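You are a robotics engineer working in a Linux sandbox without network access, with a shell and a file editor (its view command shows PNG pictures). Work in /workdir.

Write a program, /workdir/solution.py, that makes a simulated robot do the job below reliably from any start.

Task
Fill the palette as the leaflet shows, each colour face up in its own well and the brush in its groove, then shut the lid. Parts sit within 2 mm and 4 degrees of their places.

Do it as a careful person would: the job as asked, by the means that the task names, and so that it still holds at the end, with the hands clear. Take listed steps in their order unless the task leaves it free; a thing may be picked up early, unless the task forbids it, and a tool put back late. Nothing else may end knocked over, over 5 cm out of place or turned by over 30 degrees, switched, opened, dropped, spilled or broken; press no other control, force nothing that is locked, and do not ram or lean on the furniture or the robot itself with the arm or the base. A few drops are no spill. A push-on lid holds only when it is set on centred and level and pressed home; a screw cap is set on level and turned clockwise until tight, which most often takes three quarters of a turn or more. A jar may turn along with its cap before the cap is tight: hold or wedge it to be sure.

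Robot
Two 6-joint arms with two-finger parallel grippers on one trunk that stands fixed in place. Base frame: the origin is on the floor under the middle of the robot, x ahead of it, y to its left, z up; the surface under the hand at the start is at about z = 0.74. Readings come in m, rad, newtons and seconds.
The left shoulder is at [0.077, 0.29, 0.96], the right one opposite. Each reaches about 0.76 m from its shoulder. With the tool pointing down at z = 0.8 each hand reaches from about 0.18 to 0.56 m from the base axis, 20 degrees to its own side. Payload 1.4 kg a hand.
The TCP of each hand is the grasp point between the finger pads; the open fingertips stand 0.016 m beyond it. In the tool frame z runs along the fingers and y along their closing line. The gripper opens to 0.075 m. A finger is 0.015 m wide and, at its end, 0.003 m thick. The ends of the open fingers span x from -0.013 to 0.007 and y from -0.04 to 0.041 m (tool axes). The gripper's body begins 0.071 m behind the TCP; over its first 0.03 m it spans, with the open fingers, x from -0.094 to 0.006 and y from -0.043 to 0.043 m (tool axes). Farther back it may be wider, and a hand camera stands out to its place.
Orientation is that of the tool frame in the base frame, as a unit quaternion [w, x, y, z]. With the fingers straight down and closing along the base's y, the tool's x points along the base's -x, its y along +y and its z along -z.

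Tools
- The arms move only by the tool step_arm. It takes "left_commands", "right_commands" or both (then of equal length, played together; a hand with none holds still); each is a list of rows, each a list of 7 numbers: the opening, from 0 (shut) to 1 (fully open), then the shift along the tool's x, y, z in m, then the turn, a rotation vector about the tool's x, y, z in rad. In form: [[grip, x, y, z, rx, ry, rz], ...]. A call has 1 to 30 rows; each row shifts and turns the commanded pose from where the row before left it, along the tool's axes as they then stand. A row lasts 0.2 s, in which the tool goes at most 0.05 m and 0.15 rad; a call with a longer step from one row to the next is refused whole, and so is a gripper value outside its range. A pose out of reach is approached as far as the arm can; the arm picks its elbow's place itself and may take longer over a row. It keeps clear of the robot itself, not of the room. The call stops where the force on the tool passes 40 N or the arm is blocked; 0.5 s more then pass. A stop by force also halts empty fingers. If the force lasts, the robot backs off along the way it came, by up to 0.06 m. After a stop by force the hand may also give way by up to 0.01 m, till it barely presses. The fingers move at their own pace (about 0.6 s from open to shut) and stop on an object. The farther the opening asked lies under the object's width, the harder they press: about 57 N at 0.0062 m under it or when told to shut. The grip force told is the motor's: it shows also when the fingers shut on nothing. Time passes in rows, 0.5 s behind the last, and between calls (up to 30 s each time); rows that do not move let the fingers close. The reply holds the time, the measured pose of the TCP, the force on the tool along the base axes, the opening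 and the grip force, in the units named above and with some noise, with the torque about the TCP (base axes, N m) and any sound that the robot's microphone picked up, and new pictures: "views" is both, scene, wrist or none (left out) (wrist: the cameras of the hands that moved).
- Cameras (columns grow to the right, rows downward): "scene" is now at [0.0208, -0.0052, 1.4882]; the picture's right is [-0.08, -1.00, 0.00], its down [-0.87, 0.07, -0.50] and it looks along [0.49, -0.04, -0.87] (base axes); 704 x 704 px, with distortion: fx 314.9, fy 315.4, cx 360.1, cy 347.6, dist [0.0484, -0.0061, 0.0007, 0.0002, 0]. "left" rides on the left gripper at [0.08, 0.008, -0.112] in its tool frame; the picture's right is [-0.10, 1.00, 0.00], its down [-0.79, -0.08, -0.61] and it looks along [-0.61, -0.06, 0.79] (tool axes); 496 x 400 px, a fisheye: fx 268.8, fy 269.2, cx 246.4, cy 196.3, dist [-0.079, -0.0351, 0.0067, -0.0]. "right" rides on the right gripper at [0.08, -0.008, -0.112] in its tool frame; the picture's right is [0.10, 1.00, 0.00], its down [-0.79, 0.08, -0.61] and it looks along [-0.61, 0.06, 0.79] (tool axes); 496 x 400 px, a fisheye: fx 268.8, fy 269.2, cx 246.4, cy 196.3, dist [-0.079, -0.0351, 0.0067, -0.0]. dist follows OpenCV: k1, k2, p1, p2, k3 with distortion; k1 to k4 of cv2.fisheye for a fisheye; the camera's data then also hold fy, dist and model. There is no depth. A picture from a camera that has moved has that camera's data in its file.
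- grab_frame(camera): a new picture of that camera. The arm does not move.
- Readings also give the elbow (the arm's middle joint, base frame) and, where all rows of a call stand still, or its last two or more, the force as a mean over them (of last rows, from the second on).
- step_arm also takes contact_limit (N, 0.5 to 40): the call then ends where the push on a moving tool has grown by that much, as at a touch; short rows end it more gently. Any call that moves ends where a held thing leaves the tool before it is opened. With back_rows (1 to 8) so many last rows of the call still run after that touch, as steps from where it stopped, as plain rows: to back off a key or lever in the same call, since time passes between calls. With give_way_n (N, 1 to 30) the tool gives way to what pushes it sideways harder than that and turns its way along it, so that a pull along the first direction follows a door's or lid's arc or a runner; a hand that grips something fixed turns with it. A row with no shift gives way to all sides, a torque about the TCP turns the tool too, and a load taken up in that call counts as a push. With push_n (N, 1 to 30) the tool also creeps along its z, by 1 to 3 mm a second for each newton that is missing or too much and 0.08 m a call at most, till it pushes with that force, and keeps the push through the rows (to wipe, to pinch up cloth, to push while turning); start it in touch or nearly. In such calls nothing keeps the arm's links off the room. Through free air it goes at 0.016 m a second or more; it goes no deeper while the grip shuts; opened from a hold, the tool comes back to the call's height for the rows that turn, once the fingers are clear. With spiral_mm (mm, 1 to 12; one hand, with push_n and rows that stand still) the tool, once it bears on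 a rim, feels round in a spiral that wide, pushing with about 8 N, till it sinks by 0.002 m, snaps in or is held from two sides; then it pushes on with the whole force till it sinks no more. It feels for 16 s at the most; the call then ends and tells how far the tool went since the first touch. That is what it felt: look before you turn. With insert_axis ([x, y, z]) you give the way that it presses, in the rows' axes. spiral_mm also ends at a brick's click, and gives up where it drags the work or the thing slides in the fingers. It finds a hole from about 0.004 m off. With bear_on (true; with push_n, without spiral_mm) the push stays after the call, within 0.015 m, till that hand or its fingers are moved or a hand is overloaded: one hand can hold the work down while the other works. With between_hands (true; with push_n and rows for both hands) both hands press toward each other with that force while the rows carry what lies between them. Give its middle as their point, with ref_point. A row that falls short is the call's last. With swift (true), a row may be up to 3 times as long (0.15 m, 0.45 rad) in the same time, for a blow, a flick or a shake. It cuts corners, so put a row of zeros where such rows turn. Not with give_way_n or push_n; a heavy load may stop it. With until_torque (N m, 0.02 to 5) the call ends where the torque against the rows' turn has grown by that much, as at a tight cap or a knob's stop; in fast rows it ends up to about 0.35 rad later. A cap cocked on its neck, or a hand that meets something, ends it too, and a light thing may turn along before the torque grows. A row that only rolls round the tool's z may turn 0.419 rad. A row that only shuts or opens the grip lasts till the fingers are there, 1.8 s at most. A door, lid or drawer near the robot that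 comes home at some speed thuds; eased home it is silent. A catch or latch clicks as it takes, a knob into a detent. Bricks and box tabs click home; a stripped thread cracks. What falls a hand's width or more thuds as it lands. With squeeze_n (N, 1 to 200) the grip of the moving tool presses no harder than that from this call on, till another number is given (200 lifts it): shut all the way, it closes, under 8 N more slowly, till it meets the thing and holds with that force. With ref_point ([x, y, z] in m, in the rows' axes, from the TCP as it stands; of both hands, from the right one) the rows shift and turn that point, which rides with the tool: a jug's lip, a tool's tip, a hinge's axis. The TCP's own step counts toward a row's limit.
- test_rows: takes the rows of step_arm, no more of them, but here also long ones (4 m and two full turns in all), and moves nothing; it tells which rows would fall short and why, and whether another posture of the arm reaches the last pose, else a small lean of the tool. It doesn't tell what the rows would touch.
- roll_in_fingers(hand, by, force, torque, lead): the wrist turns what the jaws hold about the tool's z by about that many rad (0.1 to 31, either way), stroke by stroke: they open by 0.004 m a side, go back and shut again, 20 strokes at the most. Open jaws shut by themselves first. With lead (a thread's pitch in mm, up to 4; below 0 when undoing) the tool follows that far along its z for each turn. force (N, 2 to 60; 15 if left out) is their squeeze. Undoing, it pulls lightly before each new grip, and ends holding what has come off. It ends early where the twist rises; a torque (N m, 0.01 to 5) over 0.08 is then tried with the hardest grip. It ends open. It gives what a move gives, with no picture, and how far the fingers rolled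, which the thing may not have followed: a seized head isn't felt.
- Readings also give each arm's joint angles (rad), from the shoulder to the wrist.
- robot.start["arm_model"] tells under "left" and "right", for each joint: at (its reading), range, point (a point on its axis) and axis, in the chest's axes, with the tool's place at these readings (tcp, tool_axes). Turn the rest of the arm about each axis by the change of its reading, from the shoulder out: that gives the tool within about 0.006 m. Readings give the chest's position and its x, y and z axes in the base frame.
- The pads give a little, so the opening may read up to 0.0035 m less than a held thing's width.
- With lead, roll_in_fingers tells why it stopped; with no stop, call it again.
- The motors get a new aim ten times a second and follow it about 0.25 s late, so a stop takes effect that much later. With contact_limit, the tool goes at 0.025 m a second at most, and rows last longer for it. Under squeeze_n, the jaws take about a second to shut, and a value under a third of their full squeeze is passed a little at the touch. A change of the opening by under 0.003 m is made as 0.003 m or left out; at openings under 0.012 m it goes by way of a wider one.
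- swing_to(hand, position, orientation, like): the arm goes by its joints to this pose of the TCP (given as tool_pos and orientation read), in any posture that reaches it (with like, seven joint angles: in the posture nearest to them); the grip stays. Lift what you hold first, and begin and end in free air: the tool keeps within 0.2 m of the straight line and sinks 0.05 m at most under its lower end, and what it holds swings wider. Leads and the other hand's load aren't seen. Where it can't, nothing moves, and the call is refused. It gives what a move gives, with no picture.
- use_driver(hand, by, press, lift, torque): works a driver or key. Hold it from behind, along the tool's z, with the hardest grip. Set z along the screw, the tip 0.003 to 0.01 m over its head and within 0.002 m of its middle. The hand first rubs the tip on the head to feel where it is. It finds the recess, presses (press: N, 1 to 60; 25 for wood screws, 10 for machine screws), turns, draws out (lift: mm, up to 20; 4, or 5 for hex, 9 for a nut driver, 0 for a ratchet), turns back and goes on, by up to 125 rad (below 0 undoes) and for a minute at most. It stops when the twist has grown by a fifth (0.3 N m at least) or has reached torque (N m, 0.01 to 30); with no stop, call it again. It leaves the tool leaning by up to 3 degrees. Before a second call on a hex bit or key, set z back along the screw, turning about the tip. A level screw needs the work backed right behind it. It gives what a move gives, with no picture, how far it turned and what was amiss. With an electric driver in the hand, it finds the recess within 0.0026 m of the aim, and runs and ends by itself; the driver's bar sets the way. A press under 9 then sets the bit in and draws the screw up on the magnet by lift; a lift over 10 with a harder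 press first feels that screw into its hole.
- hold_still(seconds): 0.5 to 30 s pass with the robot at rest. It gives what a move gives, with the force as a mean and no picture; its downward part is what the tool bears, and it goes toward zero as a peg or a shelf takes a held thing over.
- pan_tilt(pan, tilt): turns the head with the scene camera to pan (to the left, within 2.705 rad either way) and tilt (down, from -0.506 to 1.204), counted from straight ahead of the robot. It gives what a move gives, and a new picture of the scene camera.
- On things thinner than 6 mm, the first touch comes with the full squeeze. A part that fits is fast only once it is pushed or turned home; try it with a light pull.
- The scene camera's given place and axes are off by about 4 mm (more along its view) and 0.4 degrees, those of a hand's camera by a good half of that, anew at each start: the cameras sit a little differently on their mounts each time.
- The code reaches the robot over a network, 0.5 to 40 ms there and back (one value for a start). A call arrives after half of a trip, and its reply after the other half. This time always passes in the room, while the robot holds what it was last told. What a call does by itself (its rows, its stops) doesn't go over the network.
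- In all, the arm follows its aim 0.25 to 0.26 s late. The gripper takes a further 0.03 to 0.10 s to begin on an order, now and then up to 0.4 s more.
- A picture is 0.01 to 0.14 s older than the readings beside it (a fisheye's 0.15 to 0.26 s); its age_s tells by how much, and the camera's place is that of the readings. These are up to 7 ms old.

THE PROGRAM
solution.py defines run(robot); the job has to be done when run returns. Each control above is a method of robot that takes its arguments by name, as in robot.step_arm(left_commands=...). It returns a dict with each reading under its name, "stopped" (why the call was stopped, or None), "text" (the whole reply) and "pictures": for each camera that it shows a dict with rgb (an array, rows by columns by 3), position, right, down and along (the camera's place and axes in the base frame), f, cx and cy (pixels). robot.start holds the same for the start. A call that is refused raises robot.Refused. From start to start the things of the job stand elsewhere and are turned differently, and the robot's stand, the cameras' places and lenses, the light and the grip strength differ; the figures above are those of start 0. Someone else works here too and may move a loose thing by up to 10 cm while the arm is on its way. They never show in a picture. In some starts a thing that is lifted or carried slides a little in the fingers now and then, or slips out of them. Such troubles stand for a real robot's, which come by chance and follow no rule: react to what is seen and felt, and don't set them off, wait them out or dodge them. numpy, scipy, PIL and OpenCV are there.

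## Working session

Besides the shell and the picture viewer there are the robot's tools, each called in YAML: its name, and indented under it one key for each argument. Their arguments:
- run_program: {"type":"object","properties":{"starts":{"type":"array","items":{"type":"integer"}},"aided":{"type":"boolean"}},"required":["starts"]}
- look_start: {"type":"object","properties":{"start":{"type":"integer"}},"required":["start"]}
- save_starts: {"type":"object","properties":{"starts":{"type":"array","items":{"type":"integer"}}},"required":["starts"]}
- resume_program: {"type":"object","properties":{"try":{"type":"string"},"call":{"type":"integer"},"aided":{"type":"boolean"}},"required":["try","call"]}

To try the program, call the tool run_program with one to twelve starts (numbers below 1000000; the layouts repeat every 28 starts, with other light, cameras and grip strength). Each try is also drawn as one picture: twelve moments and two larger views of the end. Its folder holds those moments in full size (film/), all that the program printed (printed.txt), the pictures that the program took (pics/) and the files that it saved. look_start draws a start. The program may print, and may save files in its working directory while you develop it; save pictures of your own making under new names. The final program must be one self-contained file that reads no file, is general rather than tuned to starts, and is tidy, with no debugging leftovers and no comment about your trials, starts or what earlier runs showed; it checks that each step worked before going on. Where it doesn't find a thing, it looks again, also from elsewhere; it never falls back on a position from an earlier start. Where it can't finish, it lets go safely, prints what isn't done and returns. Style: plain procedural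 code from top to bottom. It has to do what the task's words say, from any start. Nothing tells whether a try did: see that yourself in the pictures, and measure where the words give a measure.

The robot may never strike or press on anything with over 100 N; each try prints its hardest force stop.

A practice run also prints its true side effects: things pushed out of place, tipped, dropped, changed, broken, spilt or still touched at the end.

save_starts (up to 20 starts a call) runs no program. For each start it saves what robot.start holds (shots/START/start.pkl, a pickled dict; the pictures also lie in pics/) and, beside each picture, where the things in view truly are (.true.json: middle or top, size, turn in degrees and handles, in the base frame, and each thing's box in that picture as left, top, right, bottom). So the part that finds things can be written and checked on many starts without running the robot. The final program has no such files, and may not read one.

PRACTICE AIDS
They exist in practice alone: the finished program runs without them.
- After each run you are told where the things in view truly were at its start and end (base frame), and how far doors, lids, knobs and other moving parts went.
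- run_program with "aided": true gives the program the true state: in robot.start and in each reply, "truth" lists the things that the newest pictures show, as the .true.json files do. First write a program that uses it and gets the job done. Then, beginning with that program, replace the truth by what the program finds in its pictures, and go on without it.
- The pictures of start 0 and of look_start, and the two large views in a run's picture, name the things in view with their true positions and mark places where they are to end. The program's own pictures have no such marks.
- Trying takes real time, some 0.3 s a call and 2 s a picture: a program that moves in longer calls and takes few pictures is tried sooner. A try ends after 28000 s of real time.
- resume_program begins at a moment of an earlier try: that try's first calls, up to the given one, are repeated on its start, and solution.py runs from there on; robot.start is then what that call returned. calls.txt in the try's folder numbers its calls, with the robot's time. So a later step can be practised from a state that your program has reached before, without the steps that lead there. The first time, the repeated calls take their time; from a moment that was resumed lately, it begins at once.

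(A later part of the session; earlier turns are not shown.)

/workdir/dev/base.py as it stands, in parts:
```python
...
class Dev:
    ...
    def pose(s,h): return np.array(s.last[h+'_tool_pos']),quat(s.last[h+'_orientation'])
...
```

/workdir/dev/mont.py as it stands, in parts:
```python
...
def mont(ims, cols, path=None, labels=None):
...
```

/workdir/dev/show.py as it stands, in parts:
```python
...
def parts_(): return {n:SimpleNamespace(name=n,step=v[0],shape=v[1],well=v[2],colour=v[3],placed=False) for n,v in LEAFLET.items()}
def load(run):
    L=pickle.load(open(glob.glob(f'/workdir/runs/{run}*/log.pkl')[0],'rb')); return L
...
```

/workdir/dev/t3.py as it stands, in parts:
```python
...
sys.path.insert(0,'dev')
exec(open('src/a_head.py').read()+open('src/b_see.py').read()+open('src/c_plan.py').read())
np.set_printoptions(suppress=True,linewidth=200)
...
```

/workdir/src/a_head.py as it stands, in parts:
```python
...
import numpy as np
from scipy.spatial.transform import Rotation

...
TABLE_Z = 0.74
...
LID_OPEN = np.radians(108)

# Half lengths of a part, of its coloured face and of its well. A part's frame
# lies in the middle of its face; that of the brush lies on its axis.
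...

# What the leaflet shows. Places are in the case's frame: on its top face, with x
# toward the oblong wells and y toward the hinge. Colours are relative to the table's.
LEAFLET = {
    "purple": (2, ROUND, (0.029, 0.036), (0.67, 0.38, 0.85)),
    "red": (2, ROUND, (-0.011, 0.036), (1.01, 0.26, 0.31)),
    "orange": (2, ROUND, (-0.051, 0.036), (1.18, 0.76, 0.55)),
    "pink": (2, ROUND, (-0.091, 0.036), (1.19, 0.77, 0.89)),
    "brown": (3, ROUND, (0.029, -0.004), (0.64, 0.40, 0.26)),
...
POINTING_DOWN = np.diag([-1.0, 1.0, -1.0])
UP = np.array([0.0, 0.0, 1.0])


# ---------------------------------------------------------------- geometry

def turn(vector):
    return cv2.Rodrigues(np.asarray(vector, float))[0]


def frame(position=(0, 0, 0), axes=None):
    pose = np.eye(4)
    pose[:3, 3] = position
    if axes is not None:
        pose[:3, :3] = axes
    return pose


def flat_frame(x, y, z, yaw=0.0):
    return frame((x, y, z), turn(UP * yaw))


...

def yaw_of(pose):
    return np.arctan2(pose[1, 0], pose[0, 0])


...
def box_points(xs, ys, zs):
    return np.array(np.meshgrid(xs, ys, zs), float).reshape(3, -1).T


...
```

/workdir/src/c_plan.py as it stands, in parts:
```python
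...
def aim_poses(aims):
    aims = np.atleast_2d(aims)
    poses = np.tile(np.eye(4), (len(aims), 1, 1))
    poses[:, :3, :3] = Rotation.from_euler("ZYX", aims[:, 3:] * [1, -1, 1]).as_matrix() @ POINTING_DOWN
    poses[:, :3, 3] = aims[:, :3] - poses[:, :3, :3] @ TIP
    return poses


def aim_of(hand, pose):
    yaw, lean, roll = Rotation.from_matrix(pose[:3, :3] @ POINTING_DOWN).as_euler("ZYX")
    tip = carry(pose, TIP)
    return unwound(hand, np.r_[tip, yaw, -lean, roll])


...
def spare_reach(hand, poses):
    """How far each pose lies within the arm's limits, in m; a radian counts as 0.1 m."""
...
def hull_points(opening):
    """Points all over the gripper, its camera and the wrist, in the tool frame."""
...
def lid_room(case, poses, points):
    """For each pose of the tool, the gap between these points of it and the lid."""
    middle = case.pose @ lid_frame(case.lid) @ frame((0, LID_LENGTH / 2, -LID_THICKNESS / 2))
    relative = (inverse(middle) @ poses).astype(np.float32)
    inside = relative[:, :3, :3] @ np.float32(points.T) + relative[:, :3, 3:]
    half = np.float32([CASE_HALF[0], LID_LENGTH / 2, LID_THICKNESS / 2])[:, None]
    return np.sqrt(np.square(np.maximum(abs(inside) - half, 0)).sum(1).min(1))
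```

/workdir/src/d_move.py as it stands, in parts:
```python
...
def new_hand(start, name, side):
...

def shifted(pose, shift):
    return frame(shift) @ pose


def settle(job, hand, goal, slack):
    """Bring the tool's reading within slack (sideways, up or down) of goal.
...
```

View /workdir/view/a.png

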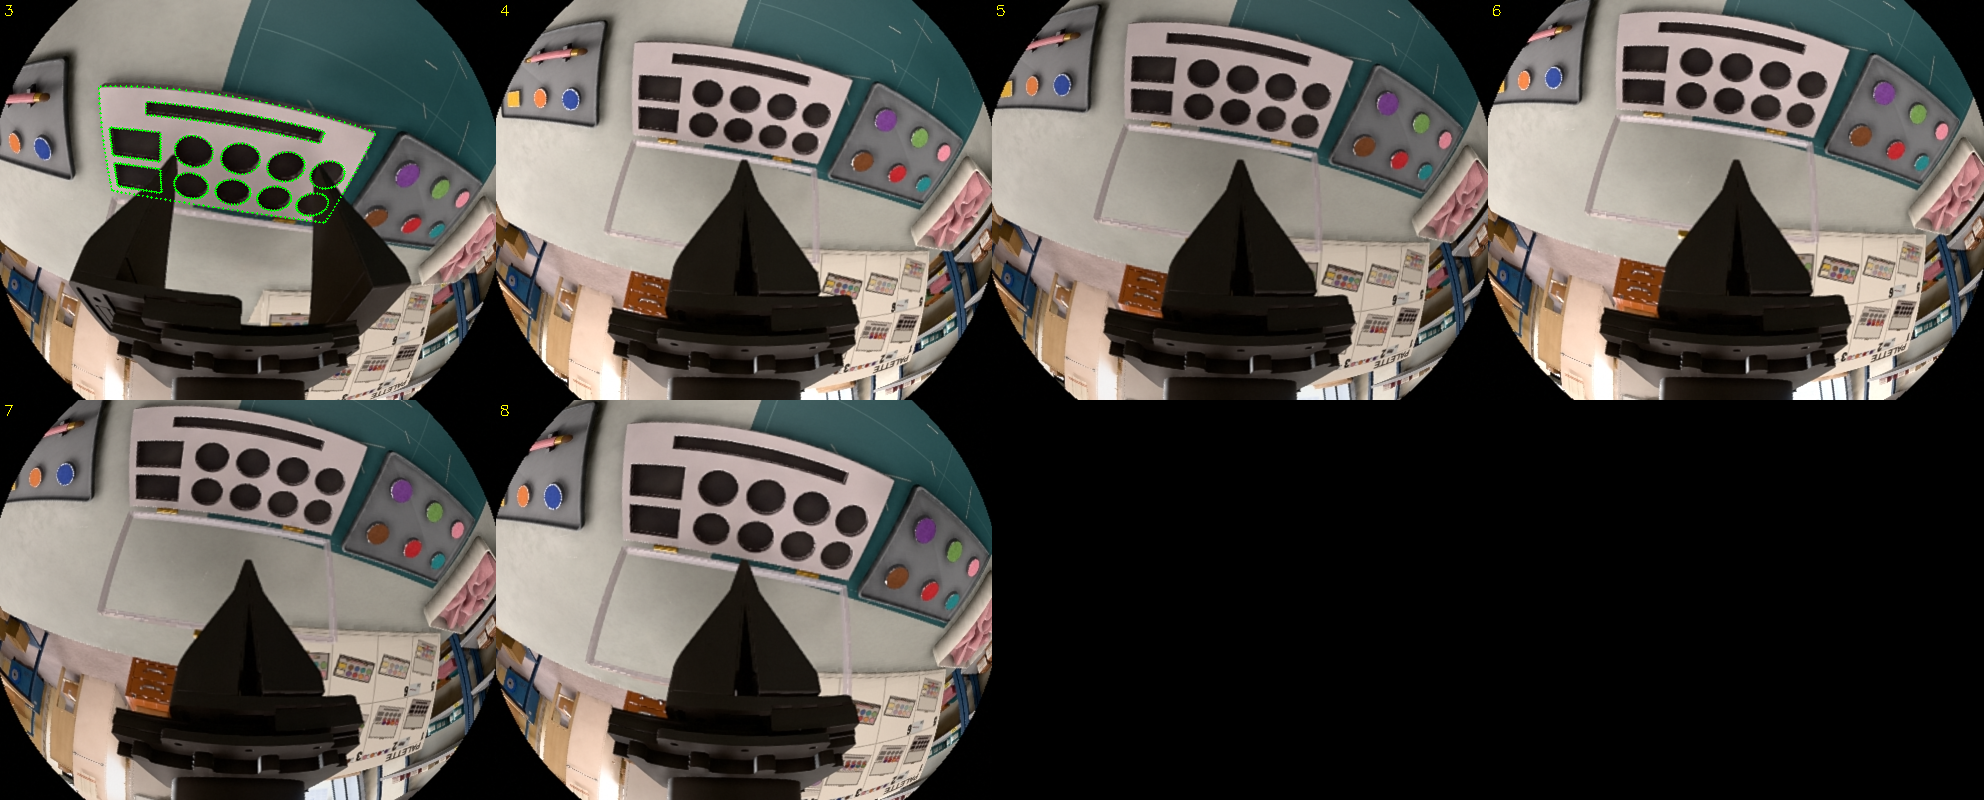

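```bash
cd /workdir && cat dev/mont.py && python - <<'E'
import sys,json,cv2,numpy as np
sys.path.insert(0,'dev')
from mont import mont
ims=[cv2.imread(f'shots/{s}/pics/000_scene.png')[170:500,30:620] for s in (2,3,4,9,11,13,15,16,17,19,21,26)]
mont(ims,3,'view/a.png',[2,3,4,9,11,13,15,16,17,19,21,26])
for s in range(28):
    t=json.load(open(f'shots/{s}/pics/000_scene.true.json'))['things']
    print(s,[(x['name'][:12],x['centre'][:2],x.get('yaw')) for x in t if 'tray' in x['name'] or 'cloth' in x['name'] or 'leaf' in x['name']])
E
```

```text
import cv2, numpy as np, sys
def mont(ims, cols, path=None, labels=None):
    h=max(i.shape[0] for i in ims); w=max(i.shape[1] for i in ims)
    rows=(len(ims)+cols-1)//cols
    out=np.zeros((rows*h,cols*w,3),np.uint8)
    for k,i in enumerate(ims):
        if i.ndim==2: i=cv2.cvtColor(i,cv2.COLOR_GRAY2BGR)
        y,x=(k//cols)*h,(k%cols)*w
        out[y:y+i.shape[0],x:x+i.shape[1]]=i
        if labels: cv2.putText(out,str(labels[k]),(x+3,y+15),0,0.5,(0,255,255),1)
    if path: cv2.imwrite(path,out)
    return out
0 [('pressed pan ', [0.448, 0.236], -92.0), ('pan and brus', [0.45, -0.305], -84.0), ('face cloth', [0.496, 0.466], None)]
1 [('pressed pan ', [0.454, 0.23], -88.0), ('pan and brus', [0.463, -0.31], -90.0), ('face cloth', [0.496, 0.466], None)]
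2 [('pressed pan ', [0.501, 0.205], -83.0), ('pan and brus', [0.51, -0.306], -98.0), ('face cloth', [0.546, 0.466], None)]
3 [('face cloth', [0.546, 0.616], None), ('face cloth t', [0.545, 0.615], -90.0), ('pan and brus', [0.514, -0.158], -86.0), ('pressed pan ', [0.505, 0.373], -88.0)]
4 [('face cloth', [0.546, 0.416], None), ('face cloth t', [0.545, 0.415], -90.0), ('pan and brus', [0.52, -0.355], -90.0)]
5 [('face cloth', [0.496, 0.366], None), ('face cloth t', [0.495, 0.365], -90.0), ('pressed pan ', [0.471, 0.137], -93.0)]
6 [('face cloth', [0.496, 0.566], None), ('face cloth t', [0.495, 0.565], -90.0), ('pan and brus', [0.461, -0.215], -86.0), ('pressed pan ', [0.452, 0.319], -89.0)]
7 [('pressed pan ', [0.457, 0.244], -86.0), ('pan and brus', [0.46, -0.327], -85.0), ('face cloth', [0.496, 0.466], None)]
8 [('pressed pan ', [0.448, 0.332], -86.0), ('pan and brus', [0.467, -0.221], -86.0), ('face cloth', [0.496, 0.566], None)]
9 [('face cloth', [0.496, 0.416], None), ('face cloth t', [0.495, 0.415], -90.0), ('pan and brus', [0.469, -0.367], -89.0)]
10 [('pressed pan ', [0.503, 0.287], -88.0), ('pan and brus', [0.514, -0.259], -88.0), ('face cloth', [0.546, 0.516], None)]
11 [('pan and brus', [0.47, -0.205], -90.0), ('face cloth', [0.496, 0.566], None), ('face cloth t', [0.495, 0.565], -90.0), ('pressed pan ', [0.458, 0.343], -95.0)]
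12 [('face cloth', [0.496, 0.466], None), ('pan and brus', [0.47, -0.305], -90.0), ('face cloth t', [0.495, 0.465], -90.0)]
13 [('face cloth', [0.546, 0.416], None), ('face cloth t', [0.545, 0.415], -90.0), ('pan and brus', [0.505, -0.361], -85.0), ('pressed pan ', [0.511, 0.178], -93.0)]
14 [('pressed pan ', [0.47, 0.23], -90.0), ('pan and brus', [0.47, -0.305], -90.0), ('face cloth', [0.496, 0.466], None)]
15 [('face cloth', [0.496, 0.366], None), ('face cloth t', [0.495, 0.365], -90.0), ('pressed pan ', [0.453, 0.14], -99.0)]
16 [('pressed pan ', [0.47, 0.322], -88.0), ('pan and brus', [0.459, -0.201], -83.0), ('face cloth', [0.496, 0.566], None)]
17 [('face cloth', [0.546, 0.416], None), ('face cloth t', [0.545, 0.415], -90.0), ('pan and brus', [0.5, -0.349], -89.0)]
18 [('pan and brus', [0.47, -0.355], -90.0), ('face cloth', [0.496, 0.416], None), ('face cloth t', [0.495, 0.415], -90.0)]
19 [('face cloth', [0.546, 0.516], None), ('face cloth t', [0.545, 0.515], -90.0), ('pan and brus', [0.506, -0.267], -88.0), ('pressed pan ', [0.516, 0.283], -86.0)]
20 [('pressed pan ', [0.454, 0.233], -85.0), ('pan and brus', [0.456, -0.315], -92.0), ('face cloth', [0.496, 0.466], None)]
21 [('pressed pan ', [0.471, 0.321], -89.0), ('face cloth', [0.496, 0.566], None), ('pan and brus', [0.456, -0.222], -94.0)]
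22 [('pan and brus', [0.511, -0.254], -88.0), ('face cloth', [0.546, 0.516], None), ('face cloth t', [0.545, 0.515], -90.0)]
23 [('pressed pan ', [0.47, 0.23], -90.0), ('pan and brus', [0.47, -0.305], -90.0), ('face cloth', [0.496, 0.466], None)]
24 [('pressed pan ', [0.46, 0.329], -100.0), ('pan and brus', [0.452, -0.213], -80.0), ('palette leaf', [0.74, 0.38], -94.0)]
25 [('face cloth', [0.496, 0.466], None), ('face cloth t', [0.495, 0.465], -90.0), ('pressed pan ', [0.47, 0.23], -90.0), ('pan and brus', [0.455, -0.314], -93.0)]
26 [('face cloth', [0.546, 0.366], None), ('face cloth t', [0.545, 0.365], -90.0), ('pan and brus', [0.499, -0.417], -83.0)]
27 [('pressed pan ', [0.458, 0.342], -87.0), ('pan and brus', [0.448, -0.205], -84.0), ('face cloth', [0.496, 0.566], None)]
```

View /workdir/view/a.png

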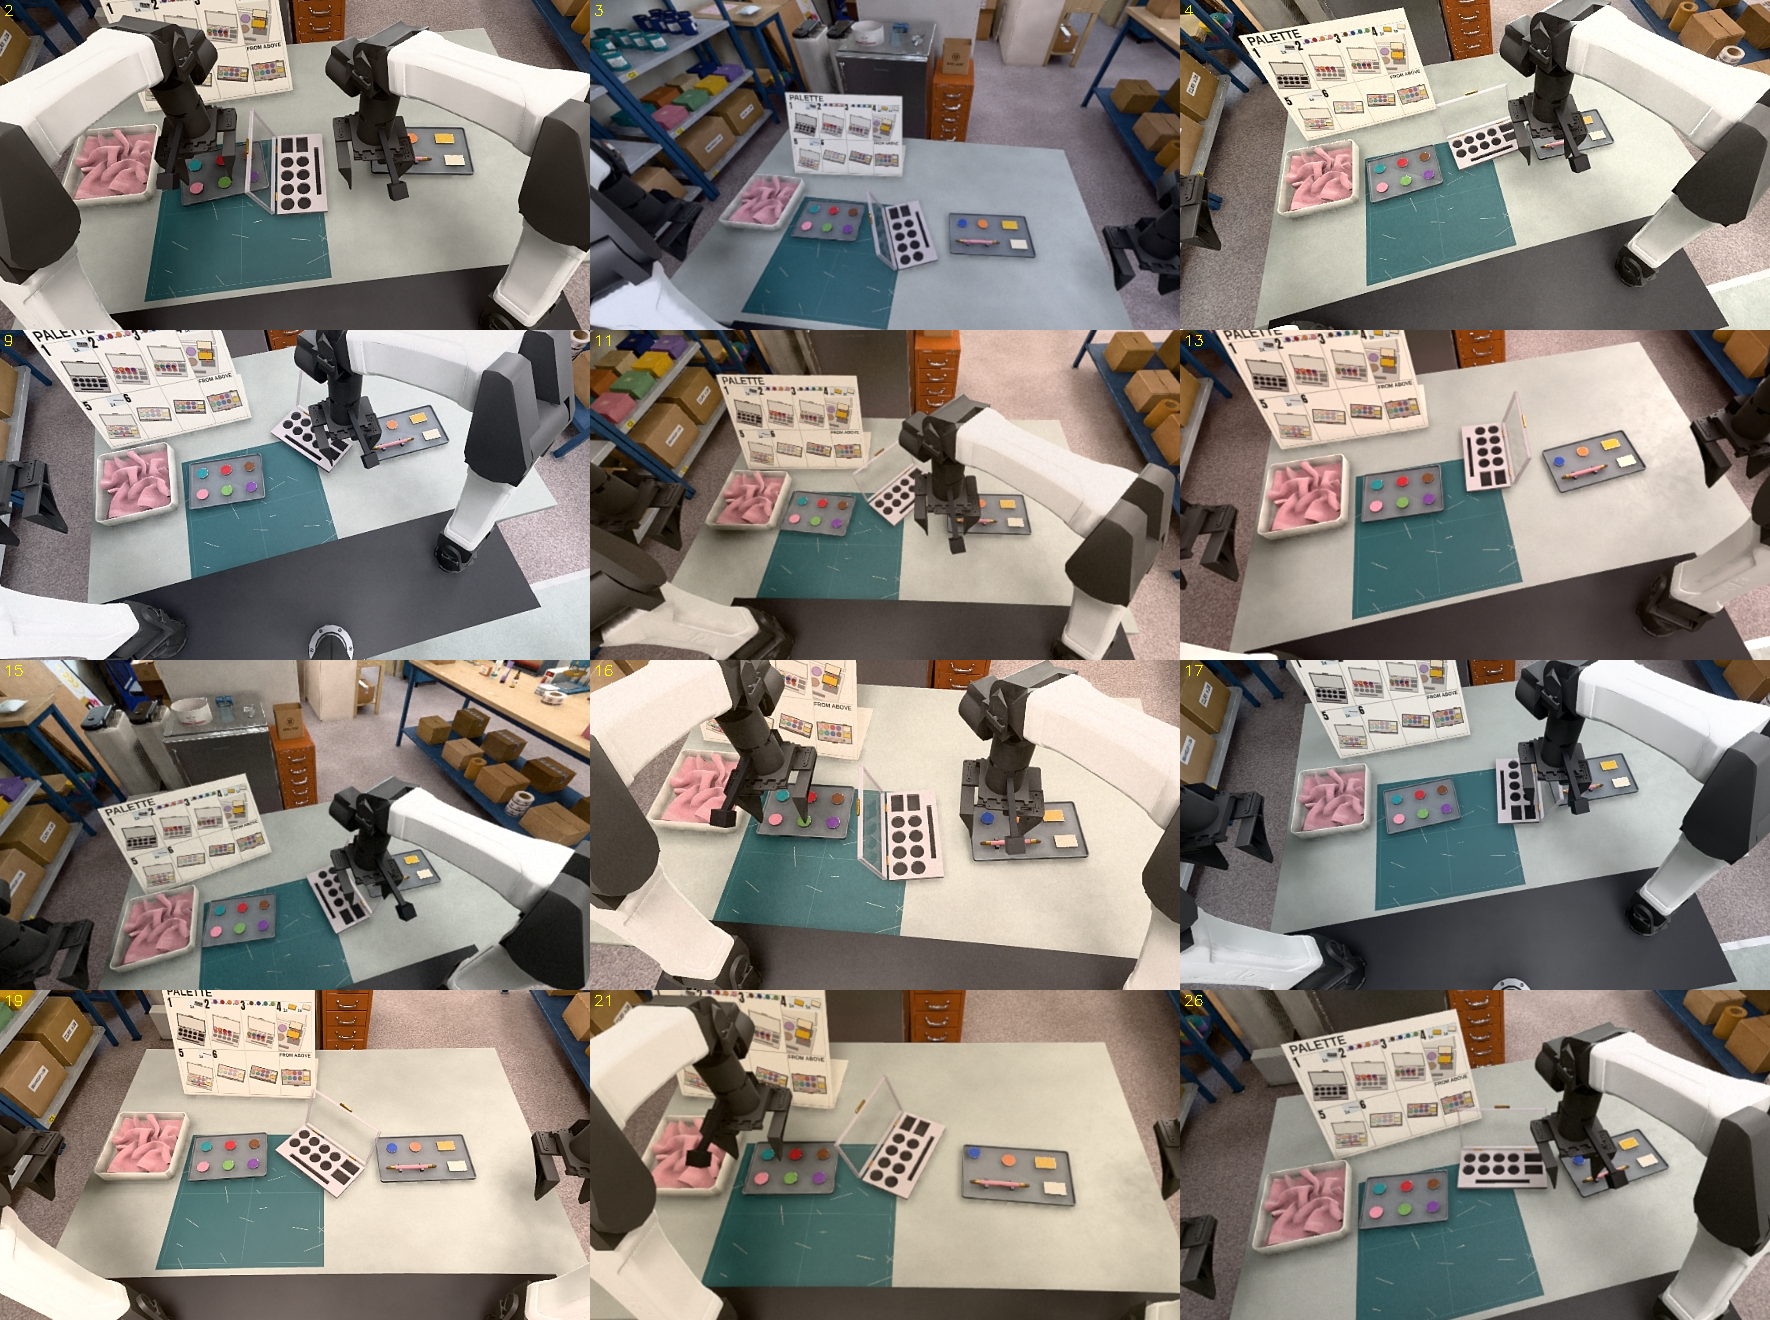

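```bash
cd /workdir && python - <<'E'
import sys; sys.path.insert(0,'dev')
from show import *
for s in range(28):
    d=pickle.load(open(f'shots/{s}/start.pkl','rb')); o=[]
    for n,sd in(('left',1),('right',-1)):
        h=new_hand(d,n,sd); o.append(str(aim_of(h,h.reading).round(2))+' %.3f'%spare_reach(h,h.reading[None])[0]+' op %.3f'%h.opening)
    print(s,*o,d['head pan, tilt'],d['chest position'])
E
```

```text
0 [ 0.31  0.12  0.94  0.    0.   -0.01] 0.028 op 0.075 [ 0.31 -0.12  0.94  0.    0.01  0.  ] 0.028 op 0.075 [-0.077, 1.052] [-0.0001, 0.0001, 0.96]
1 [ 0.31  0.12  0.94  0.   -0.   -0.01] 0.027 op 0.075 [ 0.31 -0.11  0.94  0.    0.01 -0.  ] 0.026 op 0.075 [-0.113, 1.052] [0.0001, -0.0, 0.9598]
2 [ 0.35  0.17  0.94  0.    0.   -0.01] 0.025 op 0.075 [ 0.31 -0.12  0.94  0.    0.    0.01] 0.027 op 0.075 [-0.11, 1.037] [-0.0001, 0.0001, 0.96]
3 [ 0.25  0.59  0.94  0.   -0.01  0.02] 0.024 op 0.075 [ 0.3  -0.4   0.94 -0.   -0.01 -0.02] 0.031 op 0.075 [0.119, 0.812] [0.0001, -0.0001, 0.9601]
4 [0.27 0.45 1.   0.01 0.01 0.02] 0.008 op 0.075 [ 0.28 -0.17  1.01  0.   -0.    0.  ] 0.002 op 0.075 [-0.267, 1.066] [0.0002, -0.0, 0.9599]
5 [ 0.28  0.42  0.94  0.   -0.01  0.02] 0.031 op 0.075 [ 0.29 -0.16  1.01 -0.    0.    0.01] 0.003 op 0.075 [-0.272, 1.073] [0.0001, 0.0001, 0.96]
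6 [0.26 0.58 0.94 0.   0.01 0.01] 0.024 op 0.075 [ 0.29 -0.41  0.94 -0.    0.    0.  ] 0.031 op 0.075 [-0.019, 1.201] [0.0, -0.0001, 0.96]
7 [ 0.36  0.17  0.94 -0.    0.02 -0.  ] 0.027 op 0.075 [ 0.32 -0.08  0.94  0.    0.01 -0.  ] 0.023 op 0.075 [-0.131, 1.037] [-0.0, 0.0001, 0.96]
8 [ 0.36  0.24  0.94  0.    0.   -0.  ] 0.026 op 0.075 [ 0.29 -0.42  0.94 -0.    0.   -0.01] 0.031 op 0.075 [0.089, 0.927] [0.0001, 0.0001, 0.96]
9 [ 0.27  0.45  0.98  0.   -0.    0.02] 0.015 op 0.075 [ 0.3  -0.13  0.94 -0.    0.    0.01] 0.028 op 0.075 [-0.264, 1.19] [0.0001, -0.0, 0.96]
10 [0.33 0.22 0.94 0.   0.   0.  ] 0.029 op 0.075 [ 0.28 -0.44  0.94 -0.   -0.01 -0.02] 0.032 op 0.075 [-0.047, 1.133] [0.0001, -0.0002, 0.9601]
11 [0.21 0.51 1.01 0.   0.   0.03] 0.006 op 0.075 [ 0.27 -0.04  0.98 -0.    0.01  0.  ] 0.008 op 0.075 [0.026, 1.012] [-0.0, -0.0, 0.9603]
12 [ 0.25  0.47  0.98  0.   -0.01  0.02] 0.016 op 0.075 [ 0.32 -0.09  0.94  0.    0.    0.01] 0.024 op 0.075 [-0.082, 1.004] [0.0002, 0.0, 0.9599]
13 [ 0.26  0.45  0.94  0.   -0.01  0.01] 0.031 op 0.075 [ 0.25 -0.48  0.97 -0.    0.   -0.02] 0.019 op 0.075 [-0.208, 1.082] [0.0, -0.0001, 0.96]
14 [0.31 0.13 0.94 0.   0.01 0.  ] 0.028 op 0.075 [ 0.3  -0.13  0.94 -0.    0.    0.01] 0.028 op 0.075 [-0.072, 0.972] [0.0001, 0.0001, 0.9601]
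15 [ 0.28  0.42  0.94  0.   -0.01  0.02] 0.031 op 0.075 [ 0.27 -0.19  1.   -0.   -0.01 -0.  ] 0.007 op 0.075 [-0.283, 0.829] [0.0, -0.0, 0.96]
16 [0.32 0.27 0.94 0.   0.03 0.  ] 0.032 op 0.075 [ 0.32 -0.09  0.94  0.    0.01 -0.  ] 0.024 op 0.075 [0.089, 1.086] [-0.0, 0.0001, 0.96]
17 [ 0.27  0.44  0.97  0.   -0.    0.01] 0.021 op 0.075 [ 0.3  -0.15  0.97  0.    0.    0.01] 0.016 op 0.075 [-0.178, 1.145] [-0.0, 0.0001, 0.9601]
18 [ 0.27  0.45  0.97  0.   -0.    0.01] 0.019 op 0.075 [ 0.33 -0.21  0.94  0.   -0.    0.01] 0.028 op 0.075 [-0.236, 1.157] [0.0, -0.0001, 0.9598]
19 [ 0.29  0.56  0.94  0.   -0.    0.02] 0.023 op 0.075 [ 0.28 -0.43  0.94 -0.   -0.   -0.02] 0.031 op 0.075 [-0.005, 1.021] [0.0001, -0.0001, 0.9599]
20 [0.34 0.19 0.94 0.   0.   0.01] 0.026 op 0.075 [ 0.3  -0.13  0.98  0.    0.    0.01] 0.014 op 0.075 [-0.134, 1.052] [0.0, 0.0001, 0.9601]
21 [ 0.37  0.3   0.94 -0.01  0.   -0.01] 0.026 op 0.075 [ 0.28 -0.42  0.96 -0.   -0.01 -0.02] 0.021 op 0.075 [0.012, 1.021] [-0.0, -0.0001, 0.96]
22 [ 0.25  0.48  0.98 -0.    0.01  0.01] 0.017 op 0.075 [ 0.32 -0.09  0.94  0.   -0.    0.01] 0.023 op 0.075 [-0.024, 1.052] [-0.0, -0.0001, 0.9599]
23 [ 0.34  0.18  0.94 -0.   -0.02  0.02] 0.023 op 0.075 [ 0.32 -0.1   0.94  0.01  0.01 -0.  ] 0.024 op 0.075 [-0.054, 0.899] [-0.0, -0.0, 0.9599]
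24 [ 0.36  0.22  0.97  0.   -0.01  0.01] 0.015 op 0.075 [ 0.29 -0.42  0.97 -0.   -0.01 -0.02] 0.019 op 0.075 [0.019, 0.969] [0.0002, -0.0, 0.9601]
25 [0.25 0.47 0.94 0.   0.   0.02] 0.032 op 0.075 [ 0.25 -0.1   1.    0.   -0.    0.01] 0.007 op 0.075 [-0.091, 0.915] [-0.0001, -0.0002, 0.9599]
26 [ 0.28  0.43  0.94  0.   -0.01  0.02] 0.031 op 0.075 [ 0.33 -0.21  0.96 -0.    0.    0.01] 0.020 op 0.075 [-0.239, 0.949] [-0.0002, 0.0001, 0.96]
27 [ 0.29  0.27  0.99  0.    0.   -0.01] 0.012 op 0.075 [ 0.29 -0.41  0.94 -0.   -0.   -0.01] 0.031 op 0.075 [0.016, 1.201] [0.0001, -0.0, 0.96]
```

```bash
cd /workdir && python - <<'E'
import re
s=open('src/a_head.py').read()
a=s.index('# Half lengths of a part'); b=s.index('# What the leaflet shows')
s=s[:a]+'''# Half lengths of a part, of its coloured face and of its well. A part's frame lies in
# the middle of its face, that of the brush on its axis, so high over its underside.
# It looks the same at all its turns, and can be taken across at all its grip_turns.
# A dip (forward, sideways) is the tilt with which it goes into its well.
ROUND = SimpleNamespace(half=(0.016, 0.016), face=(0.0153, 0.0153), well=(0.0164, 0.0164),
                        height=0.0075, seated=0.002, lying=0.0115, bite=0.0035,
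                        turns=np.radians(np.arange(0, 360, 10)), grip_turns=(0,),
                        dips=((0.19, 0),))
OBLONG = SimpleNamespace(half=(0.024, 0.015), face=(0.0233, 0.0143), well=(0.0245, 0.0155),
                         height=0.0075, seated=0.002, lying=0.0115, bite=0.0035,
                         turns=(0, np.pi), grip_turns=(0, np.pi / 2),
                         dips=((0.11, 0.08), (0.11, -0.08)))
BRUSH = SimpleNamespace(half=(0.070, 0.005), face=(0.047, 0.005), well=(0.0714, 0.006),
                        height=0.005, seated=0.0, lying=0.016, bite=0.003,
                        turns=(0, np.pi), grip_turns=(0,),
                        dips=((0, 0), (0, 0.2), (0, -0.2)))

'''+s[b:]
s=s.replace("from scipy.spatial.transform","from scipy.sparse.csgraph import dijkstra\nfrom scipy.spatial.transform")
open('src/a_head.py','w').write(s)
E
cat >> src/c_plan.py <<'E'


def awkwardness(hand, case, poses, opening):
    """A cost for working in each pose; infinite out of reach or too near the lid."""
    spare = np.minimum(spare_reach(hand, poses), spare_reach(hand, shifted(poses, 0.02 * UP)))
    room = lid_room(case, poses, hull_points(opening))
    lean = np.arccos(np.clip(-poses[:, 2, 2], -1, 1))
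    cost = (lean / 0.45) ** 2 + (lean / 0.65) ** 8
    cost += (np.maximum(0.035 - room, 0) / 0.013) ** 2 + (np.maximum(0.028 - spare, 0) / 0.011) ** 2
    # Leaning brings the camera low, so it should then hang toward the robot, over bare table.
    cost += np.maximum(lean - 0.4, 0) * 8 * poses[:, 1, 0] ** 2
    return np.where((spare > 0.002) & (room > 0.004) & (lean < MOST_LEAN), cost, np.inf)


def grasp_of(shape, grip_turn, lean):
    """A way to hold a part: the tool's pose in the part's frame, and the width in the jaws."""
    return SimpleNamespace(tool=aim_poses([0, 0, -shape.bite, grip_turn, lean, 0])[0], turn=grip_turn,
                           width=2 * shape.half[0 if grip_turn else 1])


def best_lying(hand, case, shape, grasp, pose):
    """How best to take or leave a part that lies at pose, as (cost, its turned pose)."""
    turned = np.array([pose @ flat_frame(0, 0, 0, angle) for angle in shape.turns])
    costs = awkwardness(hand, case, turned @ grasp.tool, grasp.width + 0.014)
    return costs.min(), turned[costs.argmin()]


def dipped(part, grasp, angle, dip, offset):
    """The part's pose in the case's frame: over its well, turned by angle, then tilted.

    The dip and the offset count forward and to the left as the hand faces.
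    """
    facing = flat_frame(*part.well, 0, angle + grasp.turn)
    return facing @ frame(offset, turn([dip[1], -dip[0], 0])) @ flat_frame(0, 0, 0, -grasp.turn)


def best_entry(hand, case, part, grasp):
    """How best to bring the part into its well, as (cost, angle, dip)."""
    ways = [(angle, dip) for angle in part.shape.turns for dip in part.shape.dips]
    poses = np.array([dipped(part, grasp, *way, (0, 0, part.shape.height)) for way in ways])
    costs = awkwardness(hand, case, case.pose @ poses @ grasp.tool, grasp.width + 0.004)
    return costs.min(), *ways[costs.argmin()]


def plan_transfer(job, part, may_stop_over):
    """Choose hand and grasp, as (hand, grasp, whether the part is first set down again)."""
    takes, entries = [], []
    for hand in job.hands:
        for grip_turn in part.shape.grip_turns:
            for lean in np.radians(np.arange(-10, 36, 5)):
                grasp = grasp_of(part.shape, grip_turn, lean)
                takes.append((best_lying(hand, job.case, part.shape, grasp, part.pose)[0], hand, grasp))
                entries.append(best_entry(hand, hand.case, part, grasp)[0])
    taking = np.array([take[0] for take in takes])
    direct = taking + entries
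    stop_over = may_stop_over and taking.min() + min(entries) + STOP_OVER_COST < direct.min()
    costs = taking if stop_over else direct
    job.dev_costs = (direct.min(), taking.min(), min(entries))  #DEV
    return (*takes[costs.argmin()][1:], stop_over) if np.isfinite(costs.min()) else None


def aims_between(start, goal, pace):
    count = int(np.linalg.norm((goal - start) * AIM_SCALE) / pace) + 1
    return np.linspace(start, goal, count + 1)[1:]


def find_route(hand, case, start, goal, points):
    """Aims that lead from start to goal within reach and clear of the lid, or None."""
    def margins(aims):
        poses = aim_poses(aims)
        return np.c_[lid_room(case, poses, points), spare_reach(hand, poses)]

    def passable(a, b):
        aims = aims_between(a, b, 0.012)
        wanted = np.array([0.035, 0.012])
        for end, margin in zip((start, goal), at_ends):
            away = np.linalg.norm((aims - end) * AIM_SCALE, axis=1)[:, None]
            wanted = np.minimum(wanted, margin - 0.003 + away * [0.15, 0.03])
        return (margins(aims) >= wanted).all()

    at_ends = margins([start, goal])
    ways = box_points([-0.09, -0.04, 0, 0.04], [-0.08, -0.04, 0, 0.04, 0.08], [0])
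    vias = [end + np.r_[way, 0, 0, 0] for end in (start, goal) for way in ways if way.any()]
    for x, y, share in box_points([0.28, 0.35], np.linspace(-0.36, 0.36, 9), [0, 0.5, 1]):
        vias.append(np.r_[x, y, (start + share * (goal - start))[2:]])
    vias = np.array(vias)
    nodes = np.vstack([start, goal, vias[(margins(vias) > [0.03, 0.008]).all(1)]])
    lengths = np.linalg.norm((nodes[:, None] - nodes) * AIM_SCALE, axis=2) + 0.02
    passed = set()
    while True:
        toward_goal = dijkstra(lengths, indices=1, return_predecessors=True)[1]
        if toward_goal[0] < 0:
            return None
        path = [0]
        while path[-1] != 1:
            path.append(toward_goal[path[-1]])
        for leg in zip(path, path[1:]):
            if leg not in passed and not passable(*nodes[list(leg)]):
                lengths[leg] = lengths[leg[::-1]] = np.inf
                break
            passed.add(leg)
        else:
            return nodes[path]
E
python - <<'E'
s=open('/workdir/src/a_head.py').read()
s=s.replace("UP = np.array([0.0, 0.0, 1.0])\n","""UP = np.array([0.0, 0.0, 1.0])
MOST_LEAN = np.radians(47)
STOP_OVER_COST = 2.5
AIM_SCALE = np.array([1, 1, 1, 0.12, 0.15, 0.15])
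""")
s=s.replace('''def yaw_of(pose):''','''def shifted(pose, shift):
    return frame(shift) @ pose


def yaw_of(pose):''')
open('/workdir/src/a_head.py','w').write(s)
s=open('/workdir/src/d_move.py').read()
s=s.replace('''def shifted(pose, shift):
    return frame(shift) @ pose


''','')
open('/workdir/src/d_move.py','w').write(s)
E
cat > dev/t4.py <<'E'
import sys; sys.path.insert(0,'dev')
from show import *
names=['pink','orange','red','purple','green','teal','blue','brown','cream','yellow','brush']
def world(s):
    d=pickle.load(open(f'shots/{s}/start.pkl','rb')); t=json.load(open(f'shots/{s}/pics/000_scene.true.json'))['things']
    c=[x for x in t if x['name']=='palette case'][0]; T=dict(zip(names,[x for x in t if x['name'].endswith((' pan','d brush'))]))
    job=SimpleNamespace(hands=[new_hand(d,'left',1),new_hand(d,'right',-1)],case=SimpleNamespace(pose=flat_frame(*c['centre'][:2],.751,np.radians(c['yaw'])),lid=LID_OPEN),parts=list(parts_().values()))
    for h in job.hands: h.case=job.case
    for p in job.parts: p.pose=flat_frame(*T[p.name]['centre'][:2],TABLE_Z+p.shape.lying,np.radians(T[p.name]['yaw']))
    return job
if __name__=='__main__':
  print(' '*3,' '.join('%-16s'%k for k in LEAFLET))
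  for s in range(28):
    job=world(s); out=[]; t0=time.time()
    for p in job.parts:
        r=plan_transfer(job,p,True); pre=''
        if r and r[2]:
            pre=r[0].name[0]+'%.0f>'%job.dev_costs[1]; p.pose=flat_frame(.3,0,.7475,0); r=plan_transfer(job,p,False)
        if r is None: out.append('%-16s'%(pre+'NONE')); continue
        h,g,_=r; c,a,dip=best_entry(h,job.case,p,g); P=(job.case.pose@dipped(p,g,a,dip,(0,0,.0075))@g.tool)[None]
        out.append('%-16s'%(pre+'%s%2.0f r%.0f s%.0f'%(h.name[0].upper(),np.degrees(np.arccos(-P[0,2,2])),1000*lid_room(job.case,P,hull_points(g.width+.004))[0],1000*spare_reach(h,P)[0])))
    print('%2d '%s,*out,'%.1f'%(time.time()-t0))
E
python dev/t4.py
```

```text
    purple           red              orange           pink             brown            blue             teal             green            yellow           cream            brush           
 0  l1>R31 r22 s96   L31 r22 s37      R31 r22 s115     L 6 r11 s79      L16 r45 s20      R 6 r46 s52      L 6 r46 s54      L 6 r46 s80      R 8 r48 s39      R32 r22 s70      R 0 r83 s65      1.1
 1  L31 r22 s39      L31 r22 s69      R31 r22 s56      L31 r22 s122     L21 r45 s35      R 6 r42 s30      L 6 r46 s41      L 6 r46 s66      R 5 r40 s42      R32 r22 s134     R 0 r83 s45      0.9
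 2  l4>R31 r22 s25   L16 r7 s72       R31 r22 s90      L 6 r11 s81      l4>L21 r45 s37   R11 r40 s24      L 6 r46 s46      L 6 r46 s73      R27 r48 s19      r0>L27 r9 s23    R12 r95 s44      1.1
 3  L 6 r8 s47       L 1 r9 s53       R31 r18 s30      L 6 r11 s89      L16 r45 s54      R31 r36 s35      L 6 r46 s71      L 6 r46 s78      r0>L17 r39 s30   r0>L17 r9 s30    R27 r95 s36      1.1
 4  l0>R31 r22 s59   l0>R31 r22 s47   R31 r22 s33      L31 r19 s28      l0>R16 r29 s31   R21 r40 s42      L26 r35 s21      L26 r46 s38      R 5 r48 s43      R32 r22 s73      R 0 r83 s28      1.1
 5  L31 r22 s33      L31 r22 s33      R31 r22 s66      L31 r22 s22      L21 r40 s28      R 6 r36 s83      L21 r33 s24      L26 r35 s32      R 8 r40 s104     R 5 r10 s96      R10 r77 s41      0.9
 6  L31 r22 s100     L31 r22 s125     R36 r23 s29      L31 r22 s143     L 1 r47 s42      R21 r40 s30      L 6 r46 s79      L 6 r46 s85      R 5 r48 s35      R32 r22 s93      R11 r95 s40      0.9
 7  L31 r22 s28      L31 r22 s57      R31 r22 s43      L31 r22 s109     L21 r39 s32      R16 r43 s36      L 6 r46 s35      L 6 r46 s53      R 5 r48 s64      R32 r22 s119     R 0 r83 s32      0.8
 8  L11 r8 s28       L 6 r8 s45       R31 r22 s84      L 6 r11 s88      L16 r45 s40      R16 r43 s33      L 6 r46 s73      L 6 r46 s85      R27 r51 s28      R32 r22 s16      R11 r95 s50      0.9
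 9  R31 r22 s66      l0>R31 r22 s26   R26 r8 s36       l0>R36 r10 s30   l0>R 6 r36 s32   R16 r43 s38      l0>R21 r47 s22   l0>R31 r47 s27   R 5 r40 s59      R 6 r11 s28      R10 r82 s29      1.2
10  L11 r8 s25       L 6 r8 s39       R31 r22 s84      L 6 r11 s83      L21 r45 s42      R16 r45 s37      L 6 r46 s50      L 6 r46 s74      R32 r48 s31      r0>L27 r9 s30    R12 r95 s34      1.0
11  L26 r8 s28       L31 r22 s23      r0>L31 r22 s62   L 6 r11 s61      L26 r36 s32      R31 r50 s26      L 6 r46 s29      L 6 r46 s64      R37 r61 s26      r0>L37 r9 s24    R11 r95 s30      1.1
12  l3>R31 r22 s27   L21 r8 s46       R31 r22 s74      L 6 r11 s61      l4>R21 r32 s27   R16 r34 s26      L11 r46 s34      L 6 r46 s51      R32 r48 s27      R37 r22 s21      R11 r95 s39      1.1
13  l0>R21 r8 s33    l0>R31 r9 s35    R36 r9 s18       l0>R46 r8 s17    l0>R21 r33 s23   R31 r35 s29      l0>R36 r31 s15   l0>R46 r22 s19   R17 r39 s56      R12 r10 s36      R27 r64 s16      1.4
14  L31 r22 s71      L31 r22 s83      R31 r22 s38      L31 r22 s96      L 1 r35 s30      R11 r40 s49      L 6 r46 s37      L 6 r46 s43      R 5 r40 s65      R 5 r10 s74      R 0 r83 s32      0.8
15  R 1 r9 s78       l0>R31 r22 s26   R31 r22 s28      l0>R31 r22 s25   L31 r44 s30      R 1 r47 s63      l0>R 6 r38 s52   l0>R11 r38 s34   R 5 r40 s94      R 6 r11 s78      R10 r77 s27      1.2
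16  L 1 r9 s51       L 1 r9 s69       R31 r22 s95      L 6 r11 s98      L11 r46 s69      R11 r46 s30      L 6 r46 s83      L 6 r46 s89      R27 r48 s23      r0>L 6 r11 s28   R12 r95 s43      1.0
17  l0>R 1 r9 s54    l0>R 6 r8 s42    R16 r7 s47       l0>R21 r8 s29    L26 r36 s23      R11 r40 s44      l0>R16 r42 s31   l0>R26 r38 s40   R 5 r40 s78      R 5 r10 s70      R25 r80 s88      1.4
18  L31 r22 s38      L31 r22 s34      R31 r22 s23      L31 r22 s17      L21 r40 s33      R 6 r45 s31      L21 r33 s23      L26 r35 s30      R 5 r40 s72      R 6 r11 s28      R25 r80 s126     0.8
19  L31 r22 s74      L31 r22 s68      r0>L31 r22 s58   L31 r22 s46      L 6 r45 s26      R21 r47 s19      L16 r29 s31      L21 r40 s40      R 8 r40 s40      R 6 r11 s29      R20 r81 s32      0.9
20  L31 r22 s76      L31 r22 s100     R31 r22 s82      L31 r22 s137     L11 r46 s34      R 6 r36 s60      L 6 r46 s65      L 6 r46 s72      R 5 r40 s68      R32 r22 s133     R 0 r83 s64      0.8
21  L21 r8 s30       L31 r18 s33      R31 r22 s35      L 6 r11 s76      L21 r40 s29      R26 r36 s34      L 6 r46 s40      L 6 r46 s76      r0>L32 r37 s24   r0>L32 r9 s24    R12 r95 s26      1.1
22  l2>R31 r22 s23   L16 r7 s37       R31 r22 s80      L 6 r11 s69      L26 r44 s29      R16 r43 s32      L11 r46 s39      L 6 r46 s55      R32 r48 s30      R37 r22 s13      R11 r95 s29      0.9
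23  l0>R31 r22 s102  L31 r22 s50      R31 r22 s92      L 6 r11 s69      l3>R 6 r46 s51   R 6 r46 s44      L 6 r46 s47      L 6 r46 s76      R 5 r48 s63      R 5 r10 s31      R 0 r83 s51      1.0
24  L 6 r8 s30       L 1 r9 s46       R31 r22 s78      L 6 r11 s94      L11 r46 s41      R16 r34 s31      L 6 r46 s80      L 6 r46 s91      R27 r51 s20      R37 r22 s25      R11 r95 s42      0.8
25  l0>R31 r22 s40   l0>R31 r22 s41   R31 r22 s39      L31 r22 s63      l0>R21 r40 s35   R21 r40 s36      L16 r34 s24      L 6 r40 s28      R22 r40 s34      R32 r22 s32      R11 r95 s60      1.1
26  R31 r22 s81      l0>R31 r22 s58   R31 r22 s32      l0>R36 r20 s32   l0>R 6 r42 s32   R16 r43 s31      l0>R21 r39 s30   L31 r50 s23      R22 r41 s115     R32 r22 s102     R 5 r82 s35      1.1
27  L 1 r9 s36       L 1 r9 s66       R31 r22 s116     L 6 r11 s101     L 6 r46 s48      R 6 r46 s39      L 6 r46 s88      L 6 r46 s97      R17 r48 s30      R32 r22 s53      R 0 r83 s48      0.8
```

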